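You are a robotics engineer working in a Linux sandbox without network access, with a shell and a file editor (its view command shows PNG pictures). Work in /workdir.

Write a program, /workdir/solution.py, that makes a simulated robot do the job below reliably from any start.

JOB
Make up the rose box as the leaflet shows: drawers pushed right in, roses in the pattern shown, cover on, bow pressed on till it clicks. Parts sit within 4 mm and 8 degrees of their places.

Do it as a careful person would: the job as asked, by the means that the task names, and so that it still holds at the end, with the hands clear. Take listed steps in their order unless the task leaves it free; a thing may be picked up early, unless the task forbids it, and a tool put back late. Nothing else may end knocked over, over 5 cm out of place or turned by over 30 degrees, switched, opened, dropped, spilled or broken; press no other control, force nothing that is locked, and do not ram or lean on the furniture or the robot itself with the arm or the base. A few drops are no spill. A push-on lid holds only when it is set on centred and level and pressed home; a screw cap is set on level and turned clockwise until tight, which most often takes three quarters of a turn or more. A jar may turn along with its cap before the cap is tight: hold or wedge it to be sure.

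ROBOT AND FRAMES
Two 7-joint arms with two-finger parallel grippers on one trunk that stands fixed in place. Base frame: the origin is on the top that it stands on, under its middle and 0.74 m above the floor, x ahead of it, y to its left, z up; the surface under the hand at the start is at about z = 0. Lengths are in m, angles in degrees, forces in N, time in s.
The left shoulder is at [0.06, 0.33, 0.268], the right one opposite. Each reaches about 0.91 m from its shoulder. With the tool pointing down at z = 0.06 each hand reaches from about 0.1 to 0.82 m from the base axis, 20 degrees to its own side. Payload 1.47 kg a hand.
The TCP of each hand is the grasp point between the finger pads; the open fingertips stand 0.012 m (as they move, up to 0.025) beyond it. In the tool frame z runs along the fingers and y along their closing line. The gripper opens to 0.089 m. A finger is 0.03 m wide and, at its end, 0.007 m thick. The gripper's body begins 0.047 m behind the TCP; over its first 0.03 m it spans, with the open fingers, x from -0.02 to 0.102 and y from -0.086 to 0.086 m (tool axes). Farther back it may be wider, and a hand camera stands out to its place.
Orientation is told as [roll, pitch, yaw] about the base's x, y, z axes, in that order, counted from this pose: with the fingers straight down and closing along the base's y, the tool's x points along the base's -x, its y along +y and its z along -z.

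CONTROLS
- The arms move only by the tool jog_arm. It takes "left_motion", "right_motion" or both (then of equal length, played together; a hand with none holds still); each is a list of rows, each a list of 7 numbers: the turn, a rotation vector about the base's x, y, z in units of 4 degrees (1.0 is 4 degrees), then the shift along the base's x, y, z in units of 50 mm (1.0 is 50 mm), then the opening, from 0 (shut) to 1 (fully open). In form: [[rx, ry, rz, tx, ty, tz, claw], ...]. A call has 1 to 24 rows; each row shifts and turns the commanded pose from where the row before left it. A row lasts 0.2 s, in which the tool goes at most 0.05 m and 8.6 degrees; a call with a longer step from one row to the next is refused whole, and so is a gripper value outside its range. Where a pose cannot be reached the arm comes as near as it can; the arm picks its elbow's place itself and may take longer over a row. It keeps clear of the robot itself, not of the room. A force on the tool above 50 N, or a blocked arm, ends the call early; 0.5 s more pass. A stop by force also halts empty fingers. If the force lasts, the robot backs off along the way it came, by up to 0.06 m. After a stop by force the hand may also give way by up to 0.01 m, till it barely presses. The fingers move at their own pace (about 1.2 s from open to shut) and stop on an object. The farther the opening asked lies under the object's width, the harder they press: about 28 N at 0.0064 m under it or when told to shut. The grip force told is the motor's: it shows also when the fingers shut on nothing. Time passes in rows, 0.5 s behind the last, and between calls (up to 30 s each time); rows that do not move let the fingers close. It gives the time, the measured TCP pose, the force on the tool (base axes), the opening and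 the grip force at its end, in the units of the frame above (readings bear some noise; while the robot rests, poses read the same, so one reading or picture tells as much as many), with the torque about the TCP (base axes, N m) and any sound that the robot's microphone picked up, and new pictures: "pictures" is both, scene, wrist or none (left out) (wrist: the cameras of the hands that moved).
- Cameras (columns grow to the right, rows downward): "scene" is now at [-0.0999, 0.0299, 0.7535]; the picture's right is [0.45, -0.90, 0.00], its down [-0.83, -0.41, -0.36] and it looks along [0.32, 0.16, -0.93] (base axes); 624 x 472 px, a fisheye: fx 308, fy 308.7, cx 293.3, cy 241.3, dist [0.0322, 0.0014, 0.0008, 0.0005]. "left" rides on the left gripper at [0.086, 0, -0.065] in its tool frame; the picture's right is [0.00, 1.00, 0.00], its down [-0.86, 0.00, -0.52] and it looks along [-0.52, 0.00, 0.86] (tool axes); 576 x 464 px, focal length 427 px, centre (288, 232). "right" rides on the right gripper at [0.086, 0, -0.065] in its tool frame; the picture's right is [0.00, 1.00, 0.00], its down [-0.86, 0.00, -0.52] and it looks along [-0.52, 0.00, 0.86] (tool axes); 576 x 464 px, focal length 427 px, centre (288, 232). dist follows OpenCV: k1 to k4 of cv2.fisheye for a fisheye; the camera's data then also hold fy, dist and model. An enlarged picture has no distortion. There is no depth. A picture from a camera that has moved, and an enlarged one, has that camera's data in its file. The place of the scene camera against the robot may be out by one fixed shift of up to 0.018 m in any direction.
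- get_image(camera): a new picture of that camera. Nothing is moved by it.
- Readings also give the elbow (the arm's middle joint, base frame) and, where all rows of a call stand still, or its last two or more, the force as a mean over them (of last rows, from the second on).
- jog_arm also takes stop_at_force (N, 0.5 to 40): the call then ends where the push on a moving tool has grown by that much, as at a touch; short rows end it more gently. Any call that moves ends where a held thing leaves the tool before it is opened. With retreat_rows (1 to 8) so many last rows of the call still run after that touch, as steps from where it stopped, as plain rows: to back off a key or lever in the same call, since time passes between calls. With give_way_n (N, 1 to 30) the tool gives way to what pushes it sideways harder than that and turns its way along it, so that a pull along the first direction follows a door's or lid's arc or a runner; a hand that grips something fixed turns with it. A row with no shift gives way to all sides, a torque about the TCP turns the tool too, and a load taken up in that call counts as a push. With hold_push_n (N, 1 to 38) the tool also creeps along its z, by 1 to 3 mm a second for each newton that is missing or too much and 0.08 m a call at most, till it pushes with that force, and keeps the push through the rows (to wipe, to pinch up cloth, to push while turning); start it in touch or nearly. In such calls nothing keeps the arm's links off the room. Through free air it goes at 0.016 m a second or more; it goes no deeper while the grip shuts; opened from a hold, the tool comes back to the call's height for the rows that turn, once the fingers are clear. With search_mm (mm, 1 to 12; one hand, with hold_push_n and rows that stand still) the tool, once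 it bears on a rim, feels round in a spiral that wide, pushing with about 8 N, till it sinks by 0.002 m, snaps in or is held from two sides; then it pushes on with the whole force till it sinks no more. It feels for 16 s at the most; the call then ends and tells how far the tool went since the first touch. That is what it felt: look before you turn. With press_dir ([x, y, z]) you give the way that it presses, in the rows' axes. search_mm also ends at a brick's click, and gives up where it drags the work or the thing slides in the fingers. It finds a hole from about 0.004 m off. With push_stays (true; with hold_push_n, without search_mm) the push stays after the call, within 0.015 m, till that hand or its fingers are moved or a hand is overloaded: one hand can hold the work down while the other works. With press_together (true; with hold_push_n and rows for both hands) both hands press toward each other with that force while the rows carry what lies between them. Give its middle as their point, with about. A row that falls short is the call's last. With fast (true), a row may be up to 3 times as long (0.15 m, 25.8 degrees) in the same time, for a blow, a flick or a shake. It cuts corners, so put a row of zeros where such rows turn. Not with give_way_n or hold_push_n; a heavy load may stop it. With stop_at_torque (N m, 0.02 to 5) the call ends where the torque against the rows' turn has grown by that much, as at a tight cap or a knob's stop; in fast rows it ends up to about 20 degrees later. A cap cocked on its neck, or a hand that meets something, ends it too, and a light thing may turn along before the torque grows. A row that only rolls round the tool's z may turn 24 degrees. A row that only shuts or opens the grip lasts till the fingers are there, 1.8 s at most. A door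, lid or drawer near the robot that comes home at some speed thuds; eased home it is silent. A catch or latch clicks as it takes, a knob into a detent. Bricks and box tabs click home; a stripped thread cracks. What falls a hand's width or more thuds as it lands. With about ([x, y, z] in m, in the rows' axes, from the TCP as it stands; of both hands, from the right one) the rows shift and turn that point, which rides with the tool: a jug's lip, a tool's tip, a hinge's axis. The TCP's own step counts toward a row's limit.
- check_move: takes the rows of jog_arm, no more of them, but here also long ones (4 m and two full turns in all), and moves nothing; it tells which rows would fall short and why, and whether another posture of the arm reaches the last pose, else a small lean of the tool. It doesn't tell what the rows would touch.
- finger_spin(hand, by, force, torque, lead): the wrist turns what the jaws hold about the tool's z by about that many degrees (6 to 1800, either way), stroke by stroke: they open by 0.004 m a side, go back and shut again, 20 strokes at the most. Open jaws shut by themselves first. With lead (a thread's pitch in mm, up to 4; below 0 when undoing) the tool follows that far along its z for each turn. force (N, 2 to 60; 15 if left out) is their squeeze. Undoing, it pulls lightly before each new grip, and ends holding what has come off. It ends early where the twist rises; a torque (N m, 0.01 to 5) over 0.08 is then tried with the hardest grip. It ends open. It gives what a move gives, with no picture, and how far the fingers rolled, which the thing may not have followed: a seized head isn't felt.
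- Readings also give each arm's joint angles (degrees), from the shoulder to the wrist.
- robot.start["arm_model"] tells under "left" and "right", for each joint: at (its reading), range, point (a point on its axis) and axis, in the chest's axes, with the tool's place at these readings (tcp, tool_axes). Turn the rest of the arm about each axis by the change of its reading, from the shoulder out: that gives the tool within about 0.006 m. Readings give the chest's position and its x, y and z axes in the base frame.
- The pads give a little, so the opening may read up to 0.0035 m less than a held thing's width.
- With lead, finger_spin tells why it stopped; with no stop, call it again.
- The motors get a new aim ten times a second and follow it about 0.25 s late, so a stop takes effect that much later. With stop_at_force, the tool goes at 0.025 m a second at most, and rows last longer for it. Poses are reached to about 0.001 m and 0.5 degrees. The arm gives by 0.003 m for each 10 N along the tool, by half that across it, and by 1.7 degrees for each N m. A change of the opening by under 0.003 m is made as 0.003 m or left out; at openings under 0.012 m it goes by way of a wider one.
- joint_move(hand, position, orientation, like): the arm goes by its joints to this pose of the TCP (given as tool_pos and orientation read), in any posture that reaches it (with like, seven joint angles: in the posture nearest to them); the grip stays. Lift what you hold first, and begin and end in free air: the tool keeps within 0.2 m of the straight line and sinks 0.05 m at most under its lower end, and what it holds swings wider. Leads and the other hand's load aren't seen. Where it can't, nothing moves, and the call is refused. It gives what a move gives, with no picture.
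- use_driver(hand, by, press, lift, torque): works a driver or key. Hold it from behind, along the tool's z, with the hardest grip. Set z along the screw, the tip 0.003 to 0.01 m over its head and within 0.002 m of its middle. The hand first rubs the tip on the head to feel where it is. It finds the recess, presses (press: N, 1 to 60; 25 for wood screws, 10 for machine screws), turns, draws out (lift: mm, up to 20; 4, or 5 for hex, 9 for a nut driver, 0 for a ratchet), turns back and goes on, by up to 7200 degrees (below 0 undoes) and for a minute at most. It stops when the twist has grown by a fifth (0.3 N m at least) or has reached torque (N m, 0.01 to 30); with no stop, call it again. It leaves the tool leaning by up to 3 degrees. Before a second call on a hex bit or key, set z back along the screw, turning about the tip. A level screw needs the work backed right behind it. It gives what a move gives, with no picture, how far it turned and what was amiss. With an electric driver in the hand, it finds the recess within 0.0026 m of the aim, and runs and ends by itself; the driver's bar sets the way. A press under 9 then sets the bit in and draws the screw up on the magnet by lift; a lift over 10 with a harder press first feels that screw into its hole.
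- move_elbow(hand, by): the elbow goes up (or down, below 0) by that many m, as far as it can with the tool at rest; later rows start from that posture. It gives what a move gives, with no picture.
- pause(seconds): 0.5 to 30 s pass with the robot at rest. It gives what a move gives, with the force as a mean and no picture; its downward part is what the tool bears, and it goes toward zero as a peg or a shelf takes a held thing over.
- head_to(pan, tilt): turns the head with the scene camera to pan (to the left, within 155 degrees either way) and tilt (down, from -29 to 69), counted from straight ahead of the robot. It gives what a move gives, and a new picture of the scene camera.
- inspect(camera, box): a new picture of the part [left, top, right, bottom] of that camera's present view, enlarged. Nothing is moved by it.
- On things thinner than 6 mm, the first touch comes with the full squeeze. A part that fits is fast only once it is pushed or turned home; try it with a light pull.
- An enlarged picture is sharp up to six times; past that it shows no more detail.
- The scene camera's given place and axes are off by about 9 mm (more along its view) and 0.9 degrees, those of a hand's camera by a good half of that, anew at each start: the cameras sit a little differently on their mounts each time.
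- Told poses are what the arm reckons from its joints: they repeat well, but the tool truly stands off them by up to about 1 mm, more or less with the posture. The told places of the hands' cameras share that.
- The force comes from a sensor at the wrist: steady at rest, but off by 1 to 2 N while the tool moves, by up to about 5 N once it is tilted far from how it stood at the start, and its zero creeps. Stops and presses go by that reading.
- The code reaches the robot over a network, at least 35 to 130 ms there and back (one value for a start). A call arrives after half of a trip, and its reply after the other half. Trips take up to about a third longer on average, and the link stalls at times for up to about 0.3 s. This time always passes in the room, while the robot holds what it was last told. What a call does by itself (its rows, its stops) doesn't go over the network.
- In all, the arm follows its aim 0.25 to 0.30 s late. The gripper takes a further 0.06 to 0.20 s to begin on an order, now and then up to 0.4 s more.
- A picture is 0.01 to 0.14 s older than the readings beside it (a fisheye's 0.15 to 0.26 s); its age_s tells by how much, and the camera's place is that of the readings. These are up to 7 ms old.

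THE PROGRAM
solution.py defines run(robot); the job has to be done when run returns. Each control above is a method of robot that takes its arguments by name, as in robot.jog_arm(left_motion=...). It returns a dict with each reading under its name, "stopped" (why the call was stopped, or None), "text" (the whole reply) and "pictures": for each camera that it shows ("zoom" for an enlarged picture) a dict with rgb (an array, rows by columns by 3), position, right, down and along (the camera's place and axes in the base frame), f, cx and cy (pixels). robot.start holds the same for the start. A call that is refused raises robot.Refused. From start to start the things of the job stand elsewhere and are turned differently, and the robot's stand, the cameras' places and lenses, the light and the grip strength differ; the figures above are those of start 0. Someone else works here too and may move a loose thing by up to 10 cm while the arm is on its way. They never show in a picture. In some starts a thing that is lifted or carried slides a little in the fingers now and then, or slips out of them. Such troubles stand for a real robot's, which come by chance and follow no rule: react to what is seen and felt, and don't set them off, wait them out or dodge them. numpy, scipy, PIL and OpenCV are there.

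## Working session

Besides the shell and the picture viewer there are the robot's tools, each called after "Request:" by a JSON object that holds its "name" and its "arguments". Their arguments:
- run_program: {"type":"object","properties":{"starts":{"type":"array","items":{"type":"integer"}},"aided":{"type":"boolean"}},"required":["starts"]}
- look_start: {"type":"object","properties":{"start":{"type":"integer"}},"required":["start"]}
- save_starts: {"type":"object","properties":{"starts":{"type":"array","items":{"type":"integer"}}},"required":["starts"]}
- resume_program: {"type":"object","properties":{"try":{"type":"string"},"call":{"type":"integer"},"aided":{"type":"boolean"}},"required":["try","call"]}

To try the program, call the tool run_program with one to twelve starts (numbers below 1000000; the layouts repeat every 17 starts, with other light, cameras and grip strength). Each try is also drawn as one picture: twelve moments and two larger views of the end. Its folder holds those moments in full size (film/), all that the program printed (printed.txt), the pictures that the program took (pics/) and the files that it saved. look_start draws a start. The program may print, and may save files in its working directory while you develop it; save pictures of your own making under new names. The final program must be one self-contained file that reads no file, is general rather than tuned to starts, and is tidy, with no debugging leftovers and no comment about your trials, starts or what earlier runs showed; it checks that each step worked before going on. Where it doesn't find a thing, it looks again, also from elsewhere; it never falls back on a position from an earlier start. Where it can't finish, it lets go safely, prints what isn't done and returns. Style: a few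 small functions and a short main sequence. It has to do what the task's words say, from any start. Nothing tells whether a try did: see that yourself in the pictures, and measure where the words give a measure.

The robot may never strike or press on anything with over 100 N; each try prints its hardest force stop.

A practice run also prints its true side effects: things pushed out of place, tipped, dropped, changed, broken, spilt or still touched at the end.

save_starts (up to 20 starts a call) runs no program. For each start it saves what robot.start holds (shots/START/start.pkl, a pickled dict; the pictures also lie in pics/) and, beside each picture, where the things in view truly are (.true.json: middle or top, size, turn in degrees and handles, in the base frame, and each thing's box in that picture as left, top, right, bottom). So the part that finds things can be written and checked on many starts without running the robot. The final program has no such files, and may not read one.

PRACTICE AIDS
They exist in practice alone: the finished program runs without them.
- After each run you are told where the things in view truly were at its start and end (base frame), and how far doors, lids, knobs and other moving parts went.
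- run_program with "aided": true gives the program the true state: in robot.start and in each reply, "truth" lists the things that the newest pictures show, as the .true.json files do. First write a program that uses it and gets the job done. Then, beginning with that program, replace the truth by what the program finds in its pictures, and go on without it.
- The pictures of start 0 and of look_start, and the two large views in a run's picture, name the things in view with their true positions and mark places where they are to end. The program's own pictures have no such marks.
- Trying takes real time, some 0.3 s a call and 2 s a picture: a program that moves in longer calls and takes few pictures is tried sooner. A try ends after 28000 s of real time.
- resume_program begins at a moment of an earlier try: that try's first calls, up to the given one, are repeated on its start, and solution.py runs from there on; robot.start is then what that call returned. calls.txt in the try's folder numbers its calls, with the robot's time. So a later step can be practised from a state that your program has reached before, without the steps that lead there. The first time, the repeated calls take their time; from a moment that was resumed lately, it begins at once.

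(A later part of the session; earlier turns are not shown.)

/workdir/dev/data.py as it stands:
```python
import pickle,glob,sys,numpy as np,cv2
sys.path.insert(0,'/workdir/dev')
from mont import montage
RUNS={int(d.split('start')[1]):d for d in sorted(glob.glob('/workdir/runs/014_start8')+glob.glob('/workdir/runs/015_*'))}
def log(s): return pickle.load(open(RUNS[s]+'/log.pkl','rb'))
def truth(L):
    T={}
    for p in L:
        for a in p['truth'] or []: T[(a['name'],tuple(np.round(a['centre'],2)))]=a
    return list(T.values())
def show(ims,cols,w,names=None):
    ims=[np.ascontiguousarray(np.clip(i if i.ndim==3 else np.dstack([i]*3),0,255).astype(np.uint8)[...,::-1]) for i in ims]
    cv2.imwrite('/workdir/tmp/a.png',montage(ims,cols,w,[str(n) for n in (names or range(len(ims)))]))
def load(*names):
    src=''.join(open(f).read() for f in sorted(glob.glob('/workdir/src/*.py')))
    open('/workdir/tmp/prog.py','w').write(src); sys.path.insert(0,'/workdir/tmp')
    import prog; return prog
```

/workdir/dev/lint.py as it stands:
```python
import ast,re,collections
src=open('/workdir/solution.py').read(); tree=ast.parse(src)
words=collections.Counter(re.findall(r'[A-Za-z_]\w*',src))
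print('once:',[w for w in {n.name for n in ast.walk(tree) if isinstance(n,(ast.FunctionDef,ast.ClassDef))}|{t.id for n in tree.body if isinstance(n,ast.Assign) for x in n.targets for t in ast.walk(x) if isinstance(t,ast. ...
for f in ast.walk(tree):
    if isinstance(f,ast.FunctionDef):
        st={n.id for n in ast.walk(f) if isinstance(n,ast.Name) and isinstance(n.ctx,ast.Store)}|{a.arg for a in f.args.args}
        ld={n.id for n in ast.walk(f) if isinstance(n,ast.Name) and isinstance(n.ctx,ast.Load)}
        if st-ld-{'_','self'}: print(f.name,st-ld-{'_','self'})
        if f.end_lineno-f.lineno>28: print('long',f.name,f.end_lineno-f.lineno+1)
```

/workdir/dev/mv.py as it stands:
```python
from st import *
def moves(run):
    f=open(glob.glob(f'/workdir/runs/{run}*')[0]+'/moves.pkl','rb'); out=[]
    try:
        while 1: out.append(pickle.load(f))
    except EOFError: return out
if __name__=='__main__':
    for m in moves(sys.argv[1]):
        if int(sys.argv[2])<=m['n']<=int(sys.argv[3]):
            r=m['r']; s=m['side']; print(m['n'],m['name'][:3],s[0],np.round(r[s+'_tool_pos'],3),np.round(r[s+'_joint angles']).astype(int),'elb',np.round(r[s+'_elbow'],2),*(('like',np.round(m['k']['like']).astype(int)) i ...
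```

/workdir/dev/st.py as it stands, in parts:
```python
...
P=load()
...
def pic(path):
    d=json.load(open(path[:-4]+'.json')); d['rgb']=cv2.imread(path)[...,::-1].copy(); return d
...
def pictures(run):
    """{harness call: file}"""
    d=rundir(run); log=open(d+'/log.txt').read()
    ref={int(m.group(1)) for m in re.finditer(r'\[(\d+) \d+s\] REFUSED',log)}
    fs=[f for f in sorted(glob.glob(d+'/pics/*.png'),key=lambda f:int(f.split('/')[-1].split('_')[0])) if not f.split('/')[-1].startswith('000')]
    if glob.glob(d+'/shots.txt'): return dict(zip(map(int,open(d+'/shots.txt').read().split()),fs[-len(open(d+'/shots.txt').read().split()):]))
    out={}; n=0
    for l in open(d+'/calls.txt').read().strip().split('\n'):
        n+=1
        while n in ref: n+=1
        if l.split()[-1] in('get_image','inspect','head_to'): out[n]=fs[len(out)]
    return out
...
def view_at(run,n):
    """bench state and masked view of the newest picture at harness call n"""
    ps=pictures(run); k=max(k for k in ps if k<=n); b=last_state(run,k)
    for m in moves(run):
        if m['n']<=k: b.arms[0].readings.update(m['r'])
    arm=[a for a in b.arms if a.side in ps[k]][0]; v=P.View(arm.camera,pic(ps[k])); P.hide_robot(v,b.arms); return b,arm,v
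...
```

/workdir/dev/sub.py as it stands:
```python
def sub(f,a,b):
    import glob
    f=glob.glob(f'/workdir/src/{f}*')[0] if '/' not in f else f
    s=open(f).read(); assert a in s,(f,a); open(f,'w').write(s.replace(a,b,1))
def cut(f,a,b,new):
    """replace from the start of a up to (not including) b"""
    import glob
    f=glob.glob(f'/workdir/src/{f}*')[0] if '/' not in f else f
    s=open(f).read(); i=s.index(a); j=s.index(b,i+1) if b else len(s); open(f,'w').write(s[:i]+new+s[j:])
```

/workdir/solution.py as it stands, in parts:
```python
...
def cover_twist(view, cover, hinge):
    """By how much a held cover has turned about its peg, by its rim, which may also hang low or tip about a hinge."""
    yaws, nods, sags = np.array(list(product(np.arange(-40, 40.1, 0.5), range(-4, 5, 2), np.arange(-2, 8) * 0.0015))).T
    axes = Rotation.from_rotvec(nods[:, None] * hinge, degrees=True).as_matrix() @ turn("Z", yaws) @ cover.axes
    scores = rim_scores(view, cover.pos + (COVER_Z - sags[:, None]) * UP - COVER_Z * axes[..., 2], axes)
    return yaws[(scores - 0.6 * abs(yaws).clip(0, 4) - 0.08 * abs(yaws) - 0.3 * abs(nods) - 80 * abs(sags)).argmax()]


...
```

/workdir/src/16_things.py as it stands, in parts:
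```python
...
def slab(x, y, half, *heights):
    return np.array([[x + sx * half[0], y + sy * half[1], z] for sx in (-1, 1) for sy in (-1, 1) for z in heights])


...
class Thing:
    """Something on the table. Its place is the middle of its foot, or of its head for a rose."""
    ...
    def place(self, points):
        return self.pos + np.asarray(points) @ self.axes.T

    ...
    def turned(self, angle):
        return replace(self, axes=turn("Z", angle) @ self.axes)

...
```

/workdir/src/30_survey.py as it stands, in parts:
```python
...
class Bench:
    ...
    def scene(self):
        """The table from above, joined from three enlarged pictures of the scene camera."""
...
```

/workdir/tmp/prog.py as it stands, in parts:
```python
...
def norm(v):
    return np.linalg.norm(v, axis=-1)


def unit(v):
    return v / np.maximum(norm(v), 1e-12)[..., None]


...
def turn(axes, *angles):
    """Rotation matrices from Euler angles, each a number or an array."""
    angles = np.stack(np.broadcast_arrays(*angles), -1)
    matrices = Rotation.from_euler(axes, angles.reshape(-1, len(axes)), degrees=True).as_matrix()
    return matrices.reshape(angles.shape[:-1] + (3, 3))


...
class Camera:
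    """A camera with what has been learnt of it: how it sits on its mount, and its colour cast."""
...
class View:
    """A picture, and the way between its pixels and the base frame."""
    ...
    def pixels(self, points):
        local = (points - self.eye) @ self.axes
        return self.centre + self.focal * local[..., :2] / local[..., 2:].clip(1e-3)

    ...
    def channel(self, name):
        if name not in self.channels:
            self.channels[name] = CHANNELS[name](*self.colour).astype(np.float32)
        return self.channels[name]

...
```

```bash
cd /workdir/dev && python3 mv.py 050_start161 62 82 | cut -c1-190; cat c5.py; grep -n "cover in hand" ../runs/04[89]*/log.txt ../runs/050*/log.txt | sed 's/cover([^)]*)//g' | cut -c1-150
```

```text
62 jog r [0.247 0.102 0.121] [ 38  13  24 121  10  53  61] elb [ 0.13 -0.24  0.54] [-0.2  0.  -0.3] 0.089 
64 jog r [0.247 0.101 0.121] [ 38  13  24 121  10  53  61] elb [ 0.13 -0.24  0.54] [-0.4 -0.2 -0.4] 0.0403 
65 jog r [0.247 0.102 0.082] [ 39  17  24 122   8  47  61] elb [ 0.15 -0.23  0.53] [-0.2  0.1 -0.4] 0.0403 
66 jog r [0.247 0.102 0.082] [ 39  17  24 122   8  47  61] elb [ 0.15 -0.23  0.53] [0.  0.2 0. ] 0.0141 
67 jog r [0.248 0.101 0.153] [ 38  10  24 119  10  58  61] elb [ 0.12 -0.25  0.55] [-0.3 -0.3 -2.9] 0.0141 
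68 jog r [0.247 0.102 0.192] [ 37   7  24 115  11  64  62] elb [ 0.11 -0.26  0.55] [-0.4  0.4 -3.1] 0.0141 
69 joi r [ 0.392 -0.057  0.758] [ -7 -23  29  70  14  73  47] elb [-0.01 -0.3   0.56] like [ -8 -24  29  70  15  73  46] 
70 joi r [ 0.287 -0.657  0.363] [-53 -15  -2 110   0  85  -5] elb [ 0.04 -0.31  0.56] like [-55 -15   0 110   0  85  -6] 
71 joi r [ 0.174 -0.494  0.192] [-51 -43  -2 157  -3  80  -5] elb [-0.04 -0.21  0.52] like [-52 -43  -1 157  -2  80  -6] 
72 jog r [ 0.174 -0.494  0.116] [-51 -35  -3 166  -4  63  -5] elb [-0.02 -0.23  0.54] [-0.2 -0.2 -3. ] 0.0141 STOP
73 jog r [ 0.174 -0.495  0.114] [-51 -35  -3 166  -4  63  -5] elb [-0.02 -0.24  0.54] [-0.2 -0.1 -2.5] 0.0141 STOP
74 jog r [ 0.173 -0.493  0.192] [-50 -43  -3 157  -3  80  -5] elb [-0.05 -0.21  0.52] [-0.4 -0.7 -2.9] 0.0141 
75 jog r [ 0.173 -0.493  0.2  ] [-50 -43  -3 156  -3  81  -5] elb [-0.05 -0.21  0.52] [-0.5 -0.3 -2.7] 0.0141 
76 joi r [ 0.288 -0.658  0.365] [-53 -15  -2 110   0  85  -4] elb [ 0.04 -0.31  0.56] like [-55 -15   0 110   0  85  -5] 
77 joi r [ 0.415 -0.535  0.41 ] [-31 -11   1  99   0  92 -90] elb [ 0.06 -0.33  0.57] like [-30 -11   0  99   0  92 -90] 
78 joi l [0.06 0.74 0.41] [ -13  -27  -57   98  -23   97 -114] elb [-0.06  0.35  0.54] like [ -12  -28  -57   98  -23   98 -114] 
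from st import *
D=pickle.load(open('/workdir/tmp/covers.pkl','rb'))
Y=[];E=[]
for d in D:
    v=P.View(d['cam'],d['pic'])
    hand=P.placed(P.hand_balls(0.014),d['pos'],d['axes']); m=P.hand_balls(0.014)
    for s in(-1,1): v.hide(hand[(s*m[:,1]>0)&(m[:,0]<0.05)&(m[:,2]>-0.06)])
    c=P.Thing('cover',d['load']).turned(d['yaw']); e=c.turned(P.cover_twist(v,c,d['axes'][:,1]))
    y=P.wrap(e.yaw-c.yaw)+d['dyaw']; p=(e.place([0,0,0.037])-d['pos'])@d['axes']*1000-d['true']*1000
    Y.append(y);E.append(p)
    if abs(y)>1.9: print(d['run'],d['n'],round(y,1),p.round(1),round(e.tilt),d['tilt'],d['dyaw'],d['true']*1000)
print(np.std(Y),np.mean(E,0),np.std(E,0))
../runs/048_start107/log.txt:117:[459 754s] cover in hand <0.8,0.6 -0.2> <0.7,0.0 -0.2> true [ 0.1 -0.7 46.3] t0 dyaw 0.2
../runs/048_start108/log.txt:126:[460 775s] cover in hand <-0.8,0.2 -2.7> <-0.5,-0.4 0.8> true [ 0.5  0.4 44.2] t0 dyaw -0.8
../runs/048_start109/log.txt:111:[375 600s] cover in hand <-0.9,0.6 4.0> <-0.3,-0.0 1.0> true [ 0.3  0.2 46.1] t0 dyaw -1.0
../runs/048_start116/log.txt:119:[421 655s] cover in hand <0.3,0.0 -2.3> <0.5,-0.6 -1.3> true [ 0.4 -0.5 44.7] t0 dyaw 1.3
../runs/048_start127/log.txt:131:[491 839s] cover in hand <-0.8,0.5 -0.1> <-0.2,0.3 -0.6> true [-0.2 -0.3 45.3] t0 dyaw 0.6
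../runs/048_start144/log.txt:111:[391 663s] cover in hand <0.4,-0.4 -0.7> <0.1,0.1 -0.2> true [ 6.6  0.2 44.8] t0 dyaw 0.2
../runs/048_start161/log.txt:157:[615 1076s] cover in hand <-0.5,-0.7 0.1> <0.1,-0.7 0.6> true [-0.3 -0.5 45.7] t0 dyaw -0.6
../runs/048_start92/log.txt:110:[372 622s] cover in hand <-0.4,0.6 8.2> <0.2,0.0 18.2> true [-0.1  0.  44.7] t1 dyaw -18.2
../runs/048_start92/log.txt:134:[429 704s] cover in hand <3.5,1.9 -3.0> <2.9,2.5 5.0> true [ 3.5 -0.1 45.9] t0 dyaw -5.0
../runs/048_start92/log.txt:158:[482 780s] cover in hand <-8.5,-5.1 3.9> <-9.1,-4.7 4.4> true [ 8.8 -0.2 46.3] t4 dyaw -4.4
../runs/048_start92/log.txt:182:[536 856s] cover in hand <14.7,5.8 0.6> <14.1,6.4 1.1> true [14.5  0.6 45.6] t2 dyaw -1.1
../runs/049_start82/log.txt:112:[418 692s] cover in hand <-0.1,-0.3 -0.1> <-0.1,-0.3 -0.1> true [ 0.4 -0.  45.3] t0 dyaw 0.1
../runs/049_start92/log.txt:110:[369 594s] cover in hand <-0.2,0.3 -1.2> <-0.2,0.3 -1.2> true [ 0.8  0.2 44. ] t0 dyaw 1.2
../runs/050_start127/log.txt:110:[389 652s] cover in hand <1.5,-1.1 4.3> <1.5,-1.1 1.3> true [ 7.1 -0.2 54.5] t3 dyaw -1.3
../runs/050_start127/log.txt:132:[451 745s] cover in hand <0.5,-0.3 -3.1> <0.5,-0.3 -1.1> true [-0.4  0.5 44.8] t0 dyaw 1.1
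../runs/050_start161/log.txt:147:[539 918s] cover in hand <-0.9,-1.0 0.2> <-0.9,-1.0 0.2> true [-2.1  0.  44.4] t0 dyaw -0.2
```

```bash
cd /workdir/dev && cat > h2.py <<'E'
from st import *
ims=[]
for run,n,yaw,tw in (('050_start127',389,-175,3),('050_start127',451,4,-2)):
    b,arm,v=view_at(run,n)
    im=v.picture['rgb'].copy()
    ax=P.turn('Z',yaw)
    pos=arm.pos+arm.axes@[0,0,0.018]-0.064*P.UP
    for t,col in ((0,(0,255,0)),(tw,(0,0,255))):
        c=P.Thing('cover',pos).turned(yaw+t)
        pts=c.place(P.slab(0,0,P.BOX_HALF-0.0011,P.COVER_Z))[[0,1,3,2,0]]
        for a,b_ in zip(pts,pts[1:]):
            q=np.linspace(a,b_,30); q=q[(q-v.eye)@v.axes[:,2]>0.02]
            for p in v.pixels(q): cv2.circle(im,tuple(int(x) for x in p.clip(-999,999)),2,col,-1)
    ims+=[im,np.dstack([np.uint8(255*(v.channel('rim')*v.channel('seen')*2).clip(0,1))]*3)]
show(ims,2,480)
E
python3 h2.py
```

```text
(no output)
```

View /workdir/tmp/a.png

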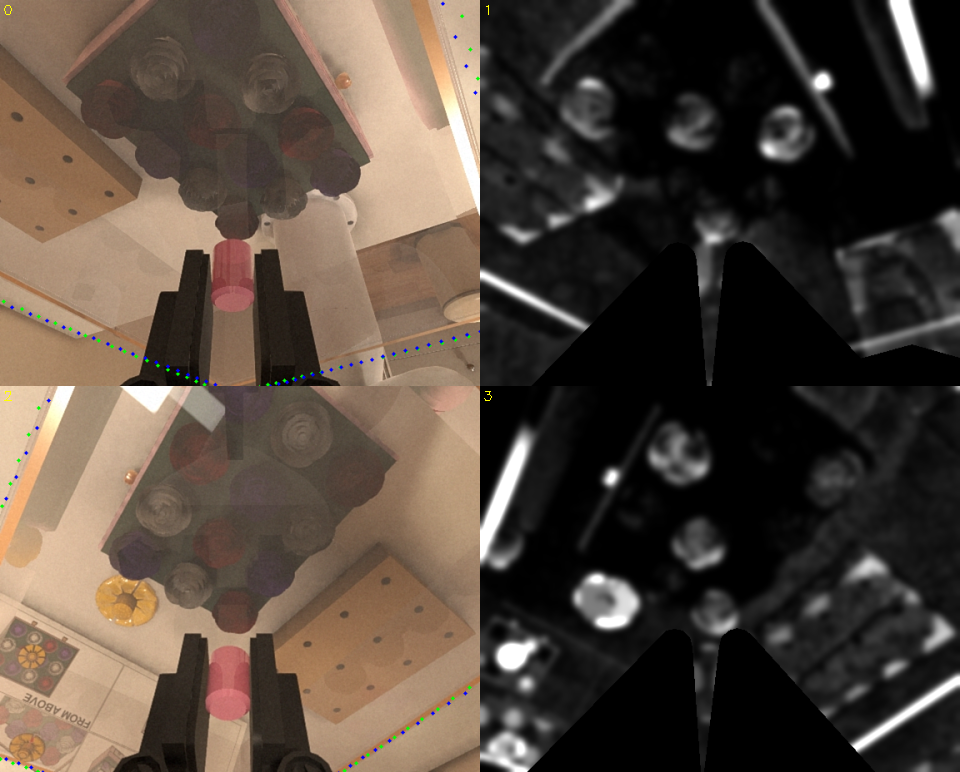

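```bash
cd /workdir/dev && cat > e.py <<'E'
from sub import *
sub('16','''    """By how much a held cover has turned about its peg, by its rim, which may also hang low or tip about a hinge."""
''','''    """By how much a held cover has turned about its peg, by its rim, which may also hang low or tip about a hinge.

    So little of the rim is in view that a few degrees can't be told from none.
    """
''')
sub('16','''    return yaws[(scores - 0.6 * abs(yaws).clip(0, 4) - 0.08 * abs(yaws) - 0.3 * abs(nods) - 80 * abs(sags)).argmax()]
''','''    yaw = yaws[(scores - 0.6 * abs(yaws).clip(0, 4) - 0.08 * abs(yaws) - 0.3 * abs(nods) - 80 * abs(sags)).argmax()]
    return yaw if abs(yaw) > 4.5 else 0.0
''')
E
python3 e.py && python3 build.py --final && python3 lint.py; awk 'length>120{print FILENAME": "FNR}' ../solution.py; grep -n "_say\|_err\|truth\|open(" ../solution.py; wc ../solution.py; cat build.py
```

```text
2299 lines
once: ['numpy', 'run']
long search 32
put_cover {'axes'}
  2298  14285 113509 ../solution.py
"""build.py [--final] [--resume pkl] [--only code] [--trace a,b]"""
import argparse,glob
p=argparse.ArgumentParser(); p.add_argument('--final',action='store_true'); p.add_argument('--resume',default=''); p.add_argument('--only',default=''); p.add_argument('--trace',default=''); p.add_argument('--abort',action='store_true')
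a=p.parse_args()
src=''.join(open(f).read() for f in sorted(glob.glob('/workdir/src/*.py')))
if a.final: src=''.join(l for l in src.splitlines(True) if not l.lstrip().startswith('_say(')); assert '_say' not in src and '_err' not in src
if not a.final:
    import os
    if a.only.endswith('.py'): a.only=open(a.only).read()
    src+=f"\n_RESUME={(os.path.abspath(a.resume) if a.resume else '')!r}; _ONLY={a.only!r}; _ABORT={a.abort}; _TRACE={[t for t in a.trace.split(',') if t]!r}\n"+open('/workdir/dev/harness.py').read()
open('/workdir/solution.py','w').write(src); compile(src,'solution.py','exec'); print(len(src.split('\n')),'lines')
```

Request:
{"name": "run_program", "arguments": {"starts": [200,201,202,203,204,205,206,207,208,209]}}

```text
start 200: the program ran to its end; ended at 642 s after 405 calls; force stops 0; side effects: none; picture: runs/051_start200/film.png
truly, at the start (base frame, m): rose box middle [0.292, -0.07, 0.037], turned 84.0 degrees; soap drawer middle [0.462, -0.143, 0.015], turned -65.0 degrees; soap drawer middle [0.537, -0.325, 0.015], turned 35.0 degrees; soap rose middle [0.454, 0.233, 0.038], turned -82.0 degrees; soap rose middle [0.462, 0.176, 0.038], turned -82.0 degrees; soap rose middle [0.47, 0.118, 0.038], turned -82.0 degrees; soap rose middle [0.49, 0.311, 0.031], turned 92.0 degrees; soap rose middle [0.405, 0.168, 0.038], turned -82.0 degrees; soap rose middle [0.413, 0.11, 0.038], turned -82.0 degrees; soap rose middle [0.268, 0.31, 0.031], turned 153.0 degrees; soap rose middle [0.347, 0.16, 0.038], turned -82.0 degrees; soap rose middle [0.355, 0.102, 0.038], turned -82.0 degrees; soap rose middle [0.073, 0.118, 0.031], turned -159.0 degrees; soap rose middle [0.29, 0.151, 0.038], turned -82.0 degrees; soap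 rose middle [0.216, 0.1, 0.031], turned -88.0 degrees; clear cover middle [0.327, -0.311, 0.037], turned -6.0 degrees
truly, at the end (base frame, m): rose box middle [0.285, -0.072, 0.037], turned 84.0 degrees; soap rose middle [0.332, -0.103, 0.078], turned -75.0 degrees; soap rose middle [0.337, -0.053, 0.078], turned -60.0 degrees; soap rose middle [0.343, -0.003, 0.078], turned -117.0 degrees; soap rose middle [0.288, -0.047, 0.078], turned 146.0 degrees; soap rose middle [0.294, 0.002, 0.078], turned -90.0 degrees; soap rose middle [0.326, -0.152, 0.078], turned -88.0 degrees; soap rose middle [0.227, -0.141, 0.078], turned 147.0 degrees; soap rose middle [0.277, -0.147, 0.078], turned -90.0 degrees; soap rose middle [0.282, -0.096, 0.078], turned -87.0 degrees; soap rose middle [0.244, 0.008, 0.078], turned -90.0 degrees; soap rose middle [0.233, -0.091, 0.078], turned -40.0 degrees; soap rose middle [0.238, -0.042, 0.078], turned -94.0 degrees; clear cover middle [0.284, -0.073, 0.103], turned 84.0 degrees; dotted bow middle [0.284, -0.073, 0.135], turned -32.0 degrees; header card middle [0.468, -0.515, 0.069], turned -90.0 degrees
The rose box is made up.

start 201: the program ran to its end; ended at 714 s after 441 calls; force stops 0; side effects: none; picture: runs/051_start201/film.png
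truly, at the start (base frame, m): rose box middle [0.248, -0.077, 0.037], turned -98.0 degrees; soap drawer middle [0.414, -0.141, 0.015], turned 11.0 degrees; soap drawer middle [0.516, -0.28, 0.015], turned -176.0 degrees; soap rose middle [0.495, 0.214, 0.038], turned -90.0 degrees; soap rose middle [0.495, 0.156, 0.038], turned -90.0 degrees; soap rose middle [0.495, 0.098, 0.038], turned -90.0 degrees; soap rose middle [0.392, 0.296, 0.031], turned 30.0 degrees; soap rose middle [0.437, 0.156, 0.038], turned -90.0 degrees; soap rose middle [0.437, 0.098, 0.038], turned -90.0 degrees; soap rose middle [0.313, 0.33, 0.031], turned -42.0 degrees; soap rose middle [0.379, 0.156, 0.038], turned -90.0 degrees; soap rose middle [0.379, 0.098, 0.038], turned -90.0 degrees; soap rose middle [0.072, 0.231, 0.031], turned 94.0 degrees; soap rose middle [0.321, 0.156, 0.038], turned -90.0 degrees; soap rose middle [0.189, 0.145, 0.031], turned 116.0 degrees; clear cover middle [0.323, -0.317, 0.037], turned 1.0 degrees
truly, at the end (base frame, m): rose box middle [0.258, -0.074, 0.037], turned -98.0 degrees; soap drawer middle [0.228, -0.019, 0.019], turned -98.0 degrees; soap drawer middle [0.214, -0.117, 0.019], turned -98.0 degrees; soap rose middle [0.212, -0.042, 0.078], turned -113.0 degrees; soap rose middle [0.205, -0.091, 0.078], turned -98.0 degrees; soap rose middle [0.199, -0.141, 0.078], turned -84.0 degrees; soap rose middle [0.297, -0.155, 0.078], turned 51.0 degrees; soap rose middle [0.247, -0.148, 0.078], turned -114.0 degrees; soap rose middle [0.22, 0.008, 0.078], turned -83.0 degrees; soap rose middle [0.254, -0.099, 0.078], turned -21.0 degrees; soap rose middle [0.269, 0.001, 0.078], turned -98.0 degrees; soap rose middle [0.262, -0.049, 0.078],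 turned -83.0 degrees; soap rose middle [0.318, -0.006, 0.078], turned 175.0 degrees; soap rose middle [0.311, -0.056, 0.078], turned -84.0 degrees; soap rose middle [0.304, -0.105, 0.078], turned 108.0 degrees; clear cover middle [0.259, -0.073, 0.103], turned 82.0 degrees
The rose box is made up.

start 202: the program ran to its end; ended at 768 s after 479 calls; force stops 0; side effects: none; picture: runs/051_start202/film.png
truly, at the start (base frame, m): rose box middle [0.326, 0.238, 0.037], turned -88.0 degrees; soap drawer middle [0.484, 0.134, 0.015], turned -8.0 degrees; soap drawer middle [0.459, -0.021, 0.015], turned -165.0 degrees; soap rose middle [0.52, 0.575, 0.031], turned -14.0 degrees; soap rose middle [0.452, 0.448, 0.038], turned -91.0 degrees; soap rose middle [0.451, 0.39, 0.038], turned -91.0 degrees; soap rose middle [0.395, 0.507, 0.038], turned -91.0 degrees; soap rose middle [0.394, 0.449, 0.038], turned -91.0 degrees; soap rose middle [0.393, 0.391, 0.038], turned -91.0 degrees; soap rose middle [0.375, 0.581, 0.031], turned 94.0 degrees; soap rose middle [0.336, 0.45, 0.038], turned -91.0 degrees; soap rose middle [0.335, 0.392, 0.038], turned -91.0 degrees; soap rose middle [0.046, 0.509, 0.031], turned -45.0 degrees; clear cover middle [0.216, 0.008, 0.037], turned -8.0 degrees; dotted bow middle [0.481, 0.301, 0.015], turned -85.0 degrees; rose carrier middle [0.365, 0.45, 0.017], turned -91.0 degrees
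truly, at the end (base frame, m): rose box middle [0.331, 0.247, 0.037], turned -84.0 degrees; soap drawer middle [0.288, 0.292, 0.019], turned -84.0 degrees; soap drawer middle [0.299, 0.193, 0.019], turned -84.0 degrees; soap rose middle [0.388, 0.177, 0.078], turned 9.0 degrees; soap rose middle [0.283, 0.216, 0.078], turned -99.0 degrees; soap rose middle [0.273, 0.315, 0.078], turned -115.0 degrees; soap rose middle [0.278, 0.266, 0.078], turned -99.0 degrees; soap rose middle [0.322, 0.321, 0.078], turned -100.0 degrees; soap rose middle [0.288, 0.167, 0.078], turned -144.0 degrees; soap rose middle [0.372, 0.326, 0.078], turned 101.0 degrees; soap rose middle [0.378, 0.277, 0.078], turned -99.0 degrees; soap rose middle [0.328, 0.271, 0.078], turned -83.0 degrees; soap rose middle [0.333, 0.221, 0.078], turned -160.0 degrees; soap rose middle [0.338, 0.172, 0.078], turned -27.0 degrees; soap rose middle [0.382, 0.227, 0.078], turned 73.0 degrees; clear cover middle [0.33, 0.247, 0.103], turned -84.0 degrees
Looking again: the fingers met something above a purple rose.
The rose box is made up.

start 203: the program ran to its end; ended at 854 s after 510 calls; force stops 0; side effects: none; picture: runs/051_start203/film.png
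truly, at the start (base frame, m): rose box middle [0.328, -0.081, 0.037], turned -88.0 degrees; soap drawer middle [0.478, -0.109, 0.015], turned -176.0 degrees; soap drawer middle [0.517, -0.306, 0.015], turned 160.0 degrees; soap rose middle [0.515, 0.19, 0.031], turned 135.0 degrees; soap rose middle [0.428, 0.151, 0.038], turned -89.0 degrees; soap rose middle [0.429, 0.093, 0.038], turned -89.0 degrees; soap rose middle [0.526, 0.293, 0.031], turned -172.0 degrees; soap rose middle [0.37, 0.149, 0.038], turned -89.0 degrees; soap rose middle [0.371, 0.091, 0.038], turned -89.0 degrees; soap rose middle [0.395, 0.314, 0.031], turned 29.0 degrees; soap rose middle [0.312, 0.148, 0.038], turned -89.0 degrees; soap rose middle [0.313, 0.09, 0.038], turned -89.0 degrees; soap rose middle [0.135, 0.189, 0.031], turned 131.0 degrees; soap rose middle [0.254, 0.147, 0.038], turned -89.0 degrees; soap rose middle [0.214, 0.069, 0.031], turned -4.0 degrees; clear cover middle [0.311, -0.314, 0.037], turned 0.0 degrees
truly, at the end (base frame, m): rose box middle [0.342, -0.078, 0.037], turned -87.0 degrees; soap drawer middle [0.307, -0.13, 0.019], turned -87.0 degrees; soap drawer middle [0.303, -0.031, 0.019], turned -87.0 degrees; soap rose middle [0.344, -0.103, 0.078], turned -164.0 degrees; soap rose middle [0.294, -0.106, 0.078], turned -69.0 degrees; soap rose middle [0.296, -0.156, 0.078], turned -102.0 degrees; soap rose middle [0.292, -0.056, 0.078], turned -163.0 degrees; soap rose middle [0.338, -0.003, 0.078], turned -131.0 degrees; soap rose middle [0.289, -0.007, 0.078], turned -102.0 degrees; soap rose middle [0.396, -0.15, 0.078], turned 32.0 degrees; soap rose middle [0.39, -0.051, 0.078], turned -102.0 degrees; soap rose middle [0.341, -0.053, 0.078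], turned -27.0 degrees; soap rose middle [0.389, -0.001, 0.078], turned 117.0 degrees; soap rose middle [0.346, -0.154, 0.078], turned -116.0 degrees; soap rose middle [0.393, -0.101, 0.078], turned -9.0 degrees; clear cover middle [0.341, -0.077, 0.103], turned -87.0 degrees
Looking again: a red rose is not where it was.
Looking again: the fingers met something above a white rose.
The rose box is made up.

start 204: the program ran to its end; ended at 810 s after 474 calls; force stops 0; side effects: none; picture: runs/051_start204/film.png
truly, at the start (base frame, m): rose box middle [0.251, -0.096, 0.037], turned 9.0 degrees; soap drawer middle [0.429, -0.133, 0.015], turned -175.0 degrees; soap drawer middle [0.508, -0.317, 0.015], turned -174.0 degrees; soap rose middle [0.392, 0.299, 0.031], turned 35.0 degrees; soap rose middle [0.34, 0.134, 0.038], turned -95.0 degrees; soap rose middle [0.335, 0.076, 0.038], turned -95.0 degrees; soap rose middle [0.288, 0.197, 0.038], turned -95.0 degrees; soap rose middle [0.283, 0.14, 0.038], turned -95.0 degrees; soap rose middle [0.277, 0.082, 0.038], turned -95.0 degrees; soap rose middle [0.239, 0.381, 0.016], turned -13.0 degrees; soap rose middle [0.225, 0.145, 0.038], turned -95.0 degrees; soap rose middle [0.219, 0.087, 0.038], turned -95.0 degrees; soap rose middle [0.306, 0.283, 0.031], turned -19.0 degrees; soap rose middle [0.167, 0.15, 0.038], turned -95.0 degrees; soap rose middle [0.162, 0.093, 0.038], turned -95.0 degrees; clear cover middle [0.302, -0.296, 0.037], turned -1.0 degrees
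truly, at the end (base frame, m): rose box middle [0.252, -0.077, 0.037], turned 8.0 degrees; soap rose middle [0.277, -0.074, 0.078], turned -18.0 degrees; soap rose middle [0.179, -0.087, 0.078], turned -149.0 degrees; soap rose middle [0.185, -0.136, 0.078], turned -41.0 degrees; soap rose middle [0.234, -0.129, 0.078], turned -129.0 degrees; soap rose middle [0.221, -0.031, 0.078], turned -102.0 degrees; soap rose middle [0.271, -0.024, 0.078], turned -71.0 degrees; soap rose middle [0.171, -0.038, 0.078], turned -141.0 degrees; soap rose middle [0.327, -0.067, 0.078], turned -115.0 degrees; soap rose middle [0.228, -0.08, 0.078], turned -71.0 degrees; soap rose middle [0.321, -0.018, 0.078], turned -33.0 degrees; soap rose middle [0.283, -0.123, 0.078], turned -56.0 degrees; soap rose middle [0.334, -0.116, 0.078], turned -99.0 degrees; clear cover middle [0.253, -0.078, 0.103], turned 8.0 degrees; dotted bow middle [0.253, -0.078, 0.135], turned 48.0 degrees; tester bar middle [0.301, -0.715, 0.017], turned -90.0 degrees
Looking again: there is no room to put the cover down.
The rose box is made up.

start 205: the program ran to its end; ended at 691 s after 447 calls; force stops 0; side effects: none; picture: runs/051_start205/film.png
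truly, at the start (base frame, m): rose box middle [0.255, -0.076, 0.037], turned 147.0 degrees; soap drawer middle [0.451, -0.103, 0.015], turned 165.0 degrees; soap drawer middle [0.522, -0.332, 0.015], turned 170.0 degrees; soap rose middle [0.448, 0.314, 0.031], turned -12.0 degrees; soap rose middle [0.446, 0.165, 0.038], turned -89.0 degrees; soap rose middle [0.447, 0.107, 0.038], turned -89.0 degrees; soap rose middle [0.388, 0.222, 0.038], turned -89.0 degrees; soap rose middle [0.388, 0.164, 0.038], turned -89.0 degrees; soap rose middle [0.389, 0.106, 0.038], turned -89.0 degrees; soap rose middle [0.33, 0.221, 0.038], turned -89.0 degrees; soap rose middle [0.33, 0.163, 0.038], turned -89.0 degrees; soap rose middle [0.331, 0.105, 0.038], turned -89.0 degrees; soap rose middle [0.053, 0.168, 0.031], turned -18.0 degrees; soap rose middle [0.19, 0.168, 0.031], turned 110.0 degrees; soap rose middle [0.273, 0.105, 0.038], turned -89.0 degrees; clear cover middle [0.322, -0.302, 0.037], turned 0.0 degrees
truly, at the end (base frame, m): rose box middle [0.251, -0.075, 0.037], turned 142.0 degrees; soap rose middle [0.28, -0.16, 0.078], turned -61.0 degrees; soap rose middle [0.262, -0.019, 0.078], turned -95.0 degrees; soap rose middle [0.223, 0.01, 0.078], turned -66.0 degrees; soap rose middle [0.301, -0.05, 0.078], turned -96.0 degrees; soap rose middle [0.192, -0.028, 0.078], turned -96.0 degrees; soap rose middle [0.342, -0.081, 0.078], turned -53.0 degrees; soap rose middle [0.231, -0.059, 0.078], turned -52.0 degrees; soap rose middle [0.311, -0.12, 0.078], turned -52.0 degrees; soap rose middle [0.271, -0.09, 0.078], turned -74.0 degrees; soap rose middle [0.162, -0.068, 0.078], turned 1.0 degrees; soap rose middle [0.24, -0.13, 0.078], turned 117.0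 degrees; soap rose middle [0.201, -0.099, 0.078], turned -134.0 degrees; clear cover middle [0.252, -0.075, 0.103], turned -38.0 degrees; dotted bow middle [0.252, -0.075, 0.135], turned -104.0 degrees; tester bar middle [0.3, -0.715, 0.017], turned -90.0 degrees
The rose box is made up.

start 206: the program ran to its end; ended at 820 s after 513 calls; force stops 0; side effects: none; picture: runs/051_start206/film.png
truly, at the start (base frame, m): rose box middle [0.311, -0.097, 0.037], turned -89.0 degrees; soap drawer middle [0.493, -0.175, 0.015], turned -180.0 degrees; soap drawer middle [0.527, -0.34, 0.015], turned -178.0 degrees; soap rose middle [0.467, 0.242, 0.031], turned -55.0 degrees; soap rose middle [0.351, 0.111, 0.038], turned -99.0 degrees; soap rose middle [0.342, 0.053, 0.038], turned -99.0 degrees; soap rose middle [0.302, 0.177, 0.038], turned -99.0 degrees; soap rose middle [0.293, 0.12, 0.038], turned -99.0 degrees; soap rose middle [0.285, 0.062, 0.038], turned -99.0 degrees; soap rose middle [0.379, 0.269, 0.031], turned 111.0 degrees; soap rose middle [0.236, 0.128, 0.038], turned -99.0 degrees; soap rose middle [0.227, 0.071, 0.038], turned -99.0 degrees; soap rose middle [0.188, 0.194, 0.038], turned -99.0 degrees; soap rose middle [0.179, 0.137, 0.038], turned -99.0 degrees; soap rose middle [0.17, 0.08, 0.038], turned -99.0 degrees; clear cover middle [0.329, -0.316, 0.037], turned 2.0 degrees
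truly, at the end (base frame, m): rose box middle [0.317, -0.103, 0.037], turned -91.0 degrees; soap drawer middle [0.281, -0.053, 0.019], turned -91.0 degrees; soap drawer middle [0.279, -0.152, 0.019], turned -91.0 degrees; soap rose middle [0.369, -0.029, 0.078], turned -56.0 degrees; soap rose middle [0.368, -0.079, 0.078], turned -61.0 degrees; soap rose middle [0.367, -0.129, 0.078], turned -73.0 degrees; soap rose middle [0.318, -0.128, 0.078], turned -101.0 degrees; soap rose middle [0.318, -0.028, 0.078], turned -60.0 degrees; soap rose middle [0.318, -0.078, 0.078], turned -73.0 degrees; soap rose middle [0.366, -0.179, 0.078], turned 105.0 degrees; soap rose middle [0.316, -0.179, 0.078], turned -140.0 degrees; soap rose middle [0.269, -0.027, 0.078], turned -99.0 degrees; soap rose middle [0.268, -0.077, 0.078], turned 5.0 degrees; soap rose middle [0.267, -0.127, 0.078], turned 5.0 degrees; soap rose middle [0.266, -0.177, 0.078], turned -113.0 degrees; clear cover middle [0.318, -0.103, 0.103], turned 89.0 degrees
Looking again: the right hand has lost hold of the drawer.
The rose box is made up.

start 207: the program ran to its end; ended at 715 s after 446 calls; force stops 0; side effects: none; picture: runs/051_start207/film.png
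truly, at the start (base frame, m): rose box middle [0.303, -0.075, 0.037], turned -92.0 degrees; soap drawer middle [0.474, -0.119, 0.015], turned -167.0 degrees; soap drawer middle [0.52, -0.313, 0.015], turned 142.0 degrees; soap rose middle [0.507, 0.294, 0.031], turned -5.0 degrees; soap rose middle [0.422, 0.153, 0.038], turned -90.0 degrees; soap rose middle [0.422, 0.095, 0.038], turned -90.0 degrees; soap rose middle [0.421, 0.27, 0.031], turned 2.0 degrees; soap rose middle [0.364, 0.153, 0.038], turned -90.0 degrees; soap rose middle [0.364, 0.095, 0.038], turned -90.0 degrees; soap rose middle [0.306, 0.211, 0.038], turned -90.0 degrees; soap rose middle [0.306, 0.153, 0.038], turned -90.0 degrees; soap rose middle [0.306, 0.095, 0.038], turned -90.0 degrees; soap rose middle [0.333, 0.283, 0.031], turned 3.0 degrees; soap rose middle [0.135, 0.096, 0.031], turned 43.0 degrees; soap rose middle [0.248, 0.095, 0.038], turned -90.0 degrees; clear cover middle [0.338, -0.306, 0.037], turned -1.0 degrees
truly, at the end (base frame, m): rose box middle [0.317, -0.079, 0.037], turned -92.0 degrees; soap drawer middle [0.281, -0.026, 0.019], turned -92.0 degrees; soap drawer middle [0.277, -0.127, 0.019], turned -93.0 degrees; soap rose middle [0.363, -0.155, 0.078], turned -51.0 degrees; soap rose middle [0.266, -0.102, 0.078], turned -63.0 degrees; soap rose middle [0.263, -0.152, 0.078], turned -92.0 degrees; soap rose middle [0.268, -0.052, 0.078], turned 140.0 degrees; soap rose middle [0.314, -0.153, 0.078], turned -107.0 degrees; soap rose middle [0.318, -0.054, 0.078], turned -152.0 degrees; soap rose middle [0.315, -0.104, 0.078], turned -107.0 degrees; soap rose middle [0.319, -0.004, 0.078], turned -92.0 degrees; soap rose middle [0.365, -0.106, 0.078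], turned -77.0 degrees; soap rose middle [0.37, -0.006, 0.078], turned -1.0 degrees; soap rose middle [0.367, -0.056, 0.078], turned 42.0 degrees; soap rose middle [0.27, -0.001, 0.078], turned -32.0 degrees; clear cover middle [0.318, -0.079, 0.103], turned 88.0 degrees
Looking again: a red rose is not where it was.
The rose box is made up.

start 208: the program ran to its end; ended at 1043 s after 633 calls; force stops 0; side effects: none; picture: runs/051_start208/film.png
truly, at the start (base frame, m): rose box middle [0.319, 0.126, 0.037], turned -98.0 degrees; soap drawer middle [0.459, 0.078, 0.015], turned 178.0 degrees; soap drawer middle [0.517, -0.13, 0.015], turned 159.0 degrees; soap rose middle [0.464, 0.407, 0.038], turned -91.0 degrees; soap rose middle [0.464, 0.349, 0.038], turned -91.0 degrees; soap rose middle [0.463, 0.291, 0.038], turned -91.0 degrees; soap rose middle [0.472, 0.472, 0.031], turned -3.0 degrees; soap rose middle [0.406, 0.35, 0.038], turned -91.0 degrees; soap rose middle [0.405, 0.292, 0.038], turned -91.0 degrees; soap rose middle [0.346, 0.474, 0.031], turned 82.0 degrees; soap rose middle [0.348, 0.35, 0.038], turned -91.0 degrees; soap rose middle [0.347, 0.292, 0.038], turned -91.0 degrees; soap rose middle [0.168, 0.36, 0.031], turned -172.0 degrees; soap rose middle [0.153, 0.176, 0.031], turned -2.0 degrees; clear cover middle [0.309, -0.101, 0.037], turned -5.0 degrees; dotted bow middle [0.48, 0.215, 0.015], turned -90.0 degrees
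truly, at the end (base frame, m): rose box middle [0.326, 0.126, 0.037], turned -95.0 degrees; soap drawer middle [0.293, 0.179, 0.019], turned -95.0 degrees; soap drawer middle [0.284, 0.08, 0.019], turned -95.0 degrees; soap rose middle [0.278, 0.155, 0.078], turned -125.0 degrees; soap rose middle [0.319, 0.052, 0.078], turned -95.0 degrees; soap rose middle [0.27, 0.055, 0.078], turned -80.0 degrees; soap rose middle [0.369, 0.047, 0.078], turned -9.0 degrees; soap rose middle [0.333, 0.201, 0.078], turned -95.0 degrees; soap rose middle [0.282, 0.205, 0.078], turned -81.0 degrees; soap rose middle [0.382, 0.196, 0.078], turned 74.0 degrees; soap rose middle [0.378, 0.147, 0.078], turned -110.0 degrees; soap rose middle [0.328, 0.151, 0.078], turned -141.0 degrees; soap rose middle [0.324, 0.101, 0.078], turned 146.0 degrees; soap rose middle [0.274, 0.105, 0.078], turned 71.0 degrees; soap rose middle [0.373, 0.096, 0.078], turned -7.0 degrees; clear cover middle [0.325, 0.125, 0.103], turned -95.0 degrees
Looking again: a drawer had to be worked free.
Looking again: a drawer is not where it was.
Looking again: a drawer had to be worked free.
The rose box is made up.

start 209: the program ran to its end; ended at 772 s after 456 calls; force stops 1, the hardest at 54 N; side effects: none; picture: runs/051_start209/film.png
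truly, at the start (base frame, m): rose box middle [0.28, 0.317, 0.037], turned -92.0 degrees; soap drawer middle [0.416, 0.139, 0.015], turned 176.0 degrees; soap drawer middle [0.557, 0.073, 0.015], turned -163.0 degrees; soap rose middle [0.497, 0.608, 0.031], turned 95.0 degrees; soap rose middle [0.408, 0.561, 0.038], turned -89.0 degrees; soap rose middle [0.283, 0.692, 0.031], turned -22.0 degrees; soap rose middle [0.35, 0.561, 0.038], turned -89.0 degrees; soap rose middle [0.35, 0.475, 0.038], turned -73.0 degrees; soap rose middle [0.291, 0.618, 0.038], turned -89.0 degrees; soap rose middle [0.292, 0.56, 0.038], turned -89.0 degrees; soap rose middle [0.293, 0.502, 0.038], turned -89.0 degrees; soap rose middle [0.077, 0.597, 0.031], turned 57.0 degrees; soap rose middle [0.234, 0.559, 0.038], turned -89.0 degrees; soap rose middle [0.15, 0.476, 0.031], turned 2.0 degrees; clear cover middle [0.25, 0.086, 0.037], turned 1.0 degrees; dotted bow middle [0.438, 0.364, 0.015], turned -89.0 degrees
truly, at the end (base frame, m): rose box middle [0.289, 0.316, 0.037], turned -92.0 degrees; soap drawer middle [0.249, 0.267, 0.019], turned -92.0 degrees; soap drawer middle [0.253, 0.368, 0.019], turned -92.0 degrees; soap rose middle [0.336, 0.24, 0.078], turned 46.0 degrees; soap rose middle [0.238, 0.293, 0.078], turned -35.0 degrees; soap rose middle [0.241, 0.394, 0.078], turned -46.0 degrees; soap rose middle [0.287, 0.291, 0.078], turned -85.0 degrees; soap rose middle [0.291, 0.392, 0.078], turned -31.0 degrees; soap rose middle [0.338, 0.29, 0.078], turned -78.0 degrees; soap rose middle [0.24, 0.344, 0.078], turned -152.0 degrees; soap rose middle [0.34, 0.34, 0.078], turned -121.0 degrees; soap rose middle [0.236, 0.243, 0.078], turned -91.0 degrees;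 soap rose middle [0.341, 0.39, 0.078], turned 56.0 degrees; soap rose middle [0.286, 0.242, 0.078], turned -92.0 degrees; soap rose middle [0.29, 0.341, 0.078], turned -59.0 degrees; clear cover middle [0.29, 0.317, 0.103], turned 88.0 degrees
The rose box is made up.
```

```bash
cd /workdir; ls runs/051_start209 runs/051_start209/film; ls runs/051_start209/pics | tail -5; head -5 runs/051_start209/calls.txt; grep -n -i "force\|stop" runs/051_start209/calls.txt | head; cmp solution.py runs/051_start209/solution.py && echo same; cp solution.py tmp/final_051.py
```

```text
runs/051_start209:
calls.txt
film
film.png
pics
printed.txt
solution.py

runs/051_start209/film:
00_0s.png
01_23s.png
02_64s.png
03_90s.png
04_141s.png
05_181s.png
06_253s.png
07_317s.png
08_438s.png
09_543s.png
10_715s.png
11_772s.png
485_left.png
487_left.json
487_left.png
495_left.json
495_left.png
1 5.4 s joint_move
2 7.1 s joint_move
3 8.8 s head_to
4 9.0 s inspect
5 9.2 s inspect
same
```

View /workdir/runs/051_start209/film.png

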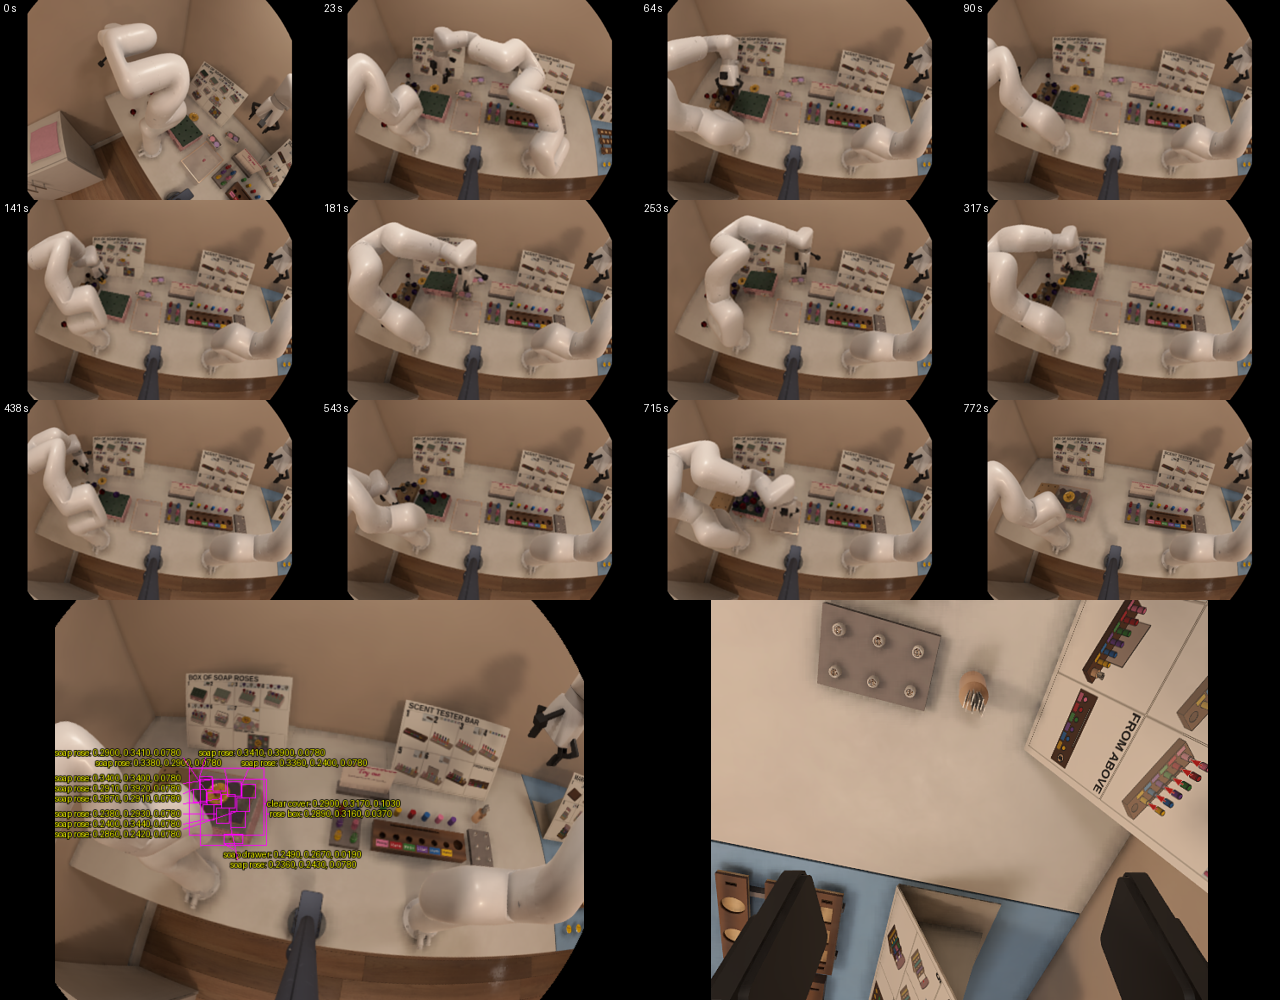

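```bash
cd /workdir/dev && cat > endchk.py <<'E'
"""endchk.py RUN start:x,y,yaw ...  top view of the filled box in its true axes (drawers at the bottom), and the last scene"""
from st import *
run=sys.argv[1]; tiles=[]
for a in sys.argv[2:]:
    s,p=a.split(':'); x,y,yaw=map(float,p.split(',')); d=f'/workdir/runs/{run}_start{s}'
    box=P.Thing('box',np.array([x,y,0])).turned(yaw)
    fs=sorted([f for f in glob.glob(d+'/pics/*.png') if 'left' in f or 'right' in f],key=lambda f:int(f.split('/')[-1].split('_')[0]))
    u,v=np.meshgrid(np.linspace(-0.125,0.125,240),np.linspace(0.1,-0.1,192))
    best=None
    for f in fs[-25:]:
        j=json.load(open(f[:-4]+'.json')); e=np.array(j['position']); al=np.array(j['along'])
        hit=e+al*(0.074-e[2])/al[2]
        if P.norm(hit[:2]-[x,y])<0.02 and abs(P.norm(hit-e)-0.25)<0.01: best=f
    V=P.View(P.Camera(),pic(best)); px=V.pixels(box.place(np.stack([u,v,0*u+0.088],-1))).astype(np.float32)
    top=cv2.remap(V.picture['rgb'],px,None,cv2.INTER_LINEAR)
    top=np.uint8(255*(top/255.)**0.7)
    sc=cv2.imread(sorted(glob.glob(d+'/film/11_*.png'))[0])[...,::-1]
    j=json.load(open(sorted(glob.glob(d+'/pics/*scene.json'))[-1]))
    ray=P.unit(np.array([x,y,0.1])-j['position'])@np.array([j['right'],j['down'],j['along']]).T
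    c=(np.array([j['cx'],j['cy']])+j['f']*np.arccos(ray[2])*P.unit(ray[:2]))*sc.shape[1]/624
    crop=cv2.resize(cv2.getRectSubPix(np.ascontiguousarray(sc),(150*sc.shape[1]//624,120*sc.shape[1]//624),tuple(map(float,c))),(240,192))
    t=np.vstack([top,crop]).copy(); cv2.putText(t,s,(3,14),0,0.5,(255,255,0),1); tiles.append(t)
while len(tiles)%5: tiles.append(0*tiles[0])
cv2.imwrite('/workdir/tmp/a.png',np.vstack([np.hstack(tiles[i:i+5]) for i in range(0,len(tiles),5)])[...,::-1])
E
python3 endchk.py 051 200:0.285,-0.072,84 201:0.258,-0.074,-98 202:0.331,0.247,-84 203:0.342,-0.078,-87 204:0.252,-0.077,8 205:0.251,-0.075,142 206:0.317,-0.103,-91 207:0.317,-0.079,-92 208:0.326,0.126,-95 209:0.289,0.316,-92
```

```text
(no output)
```

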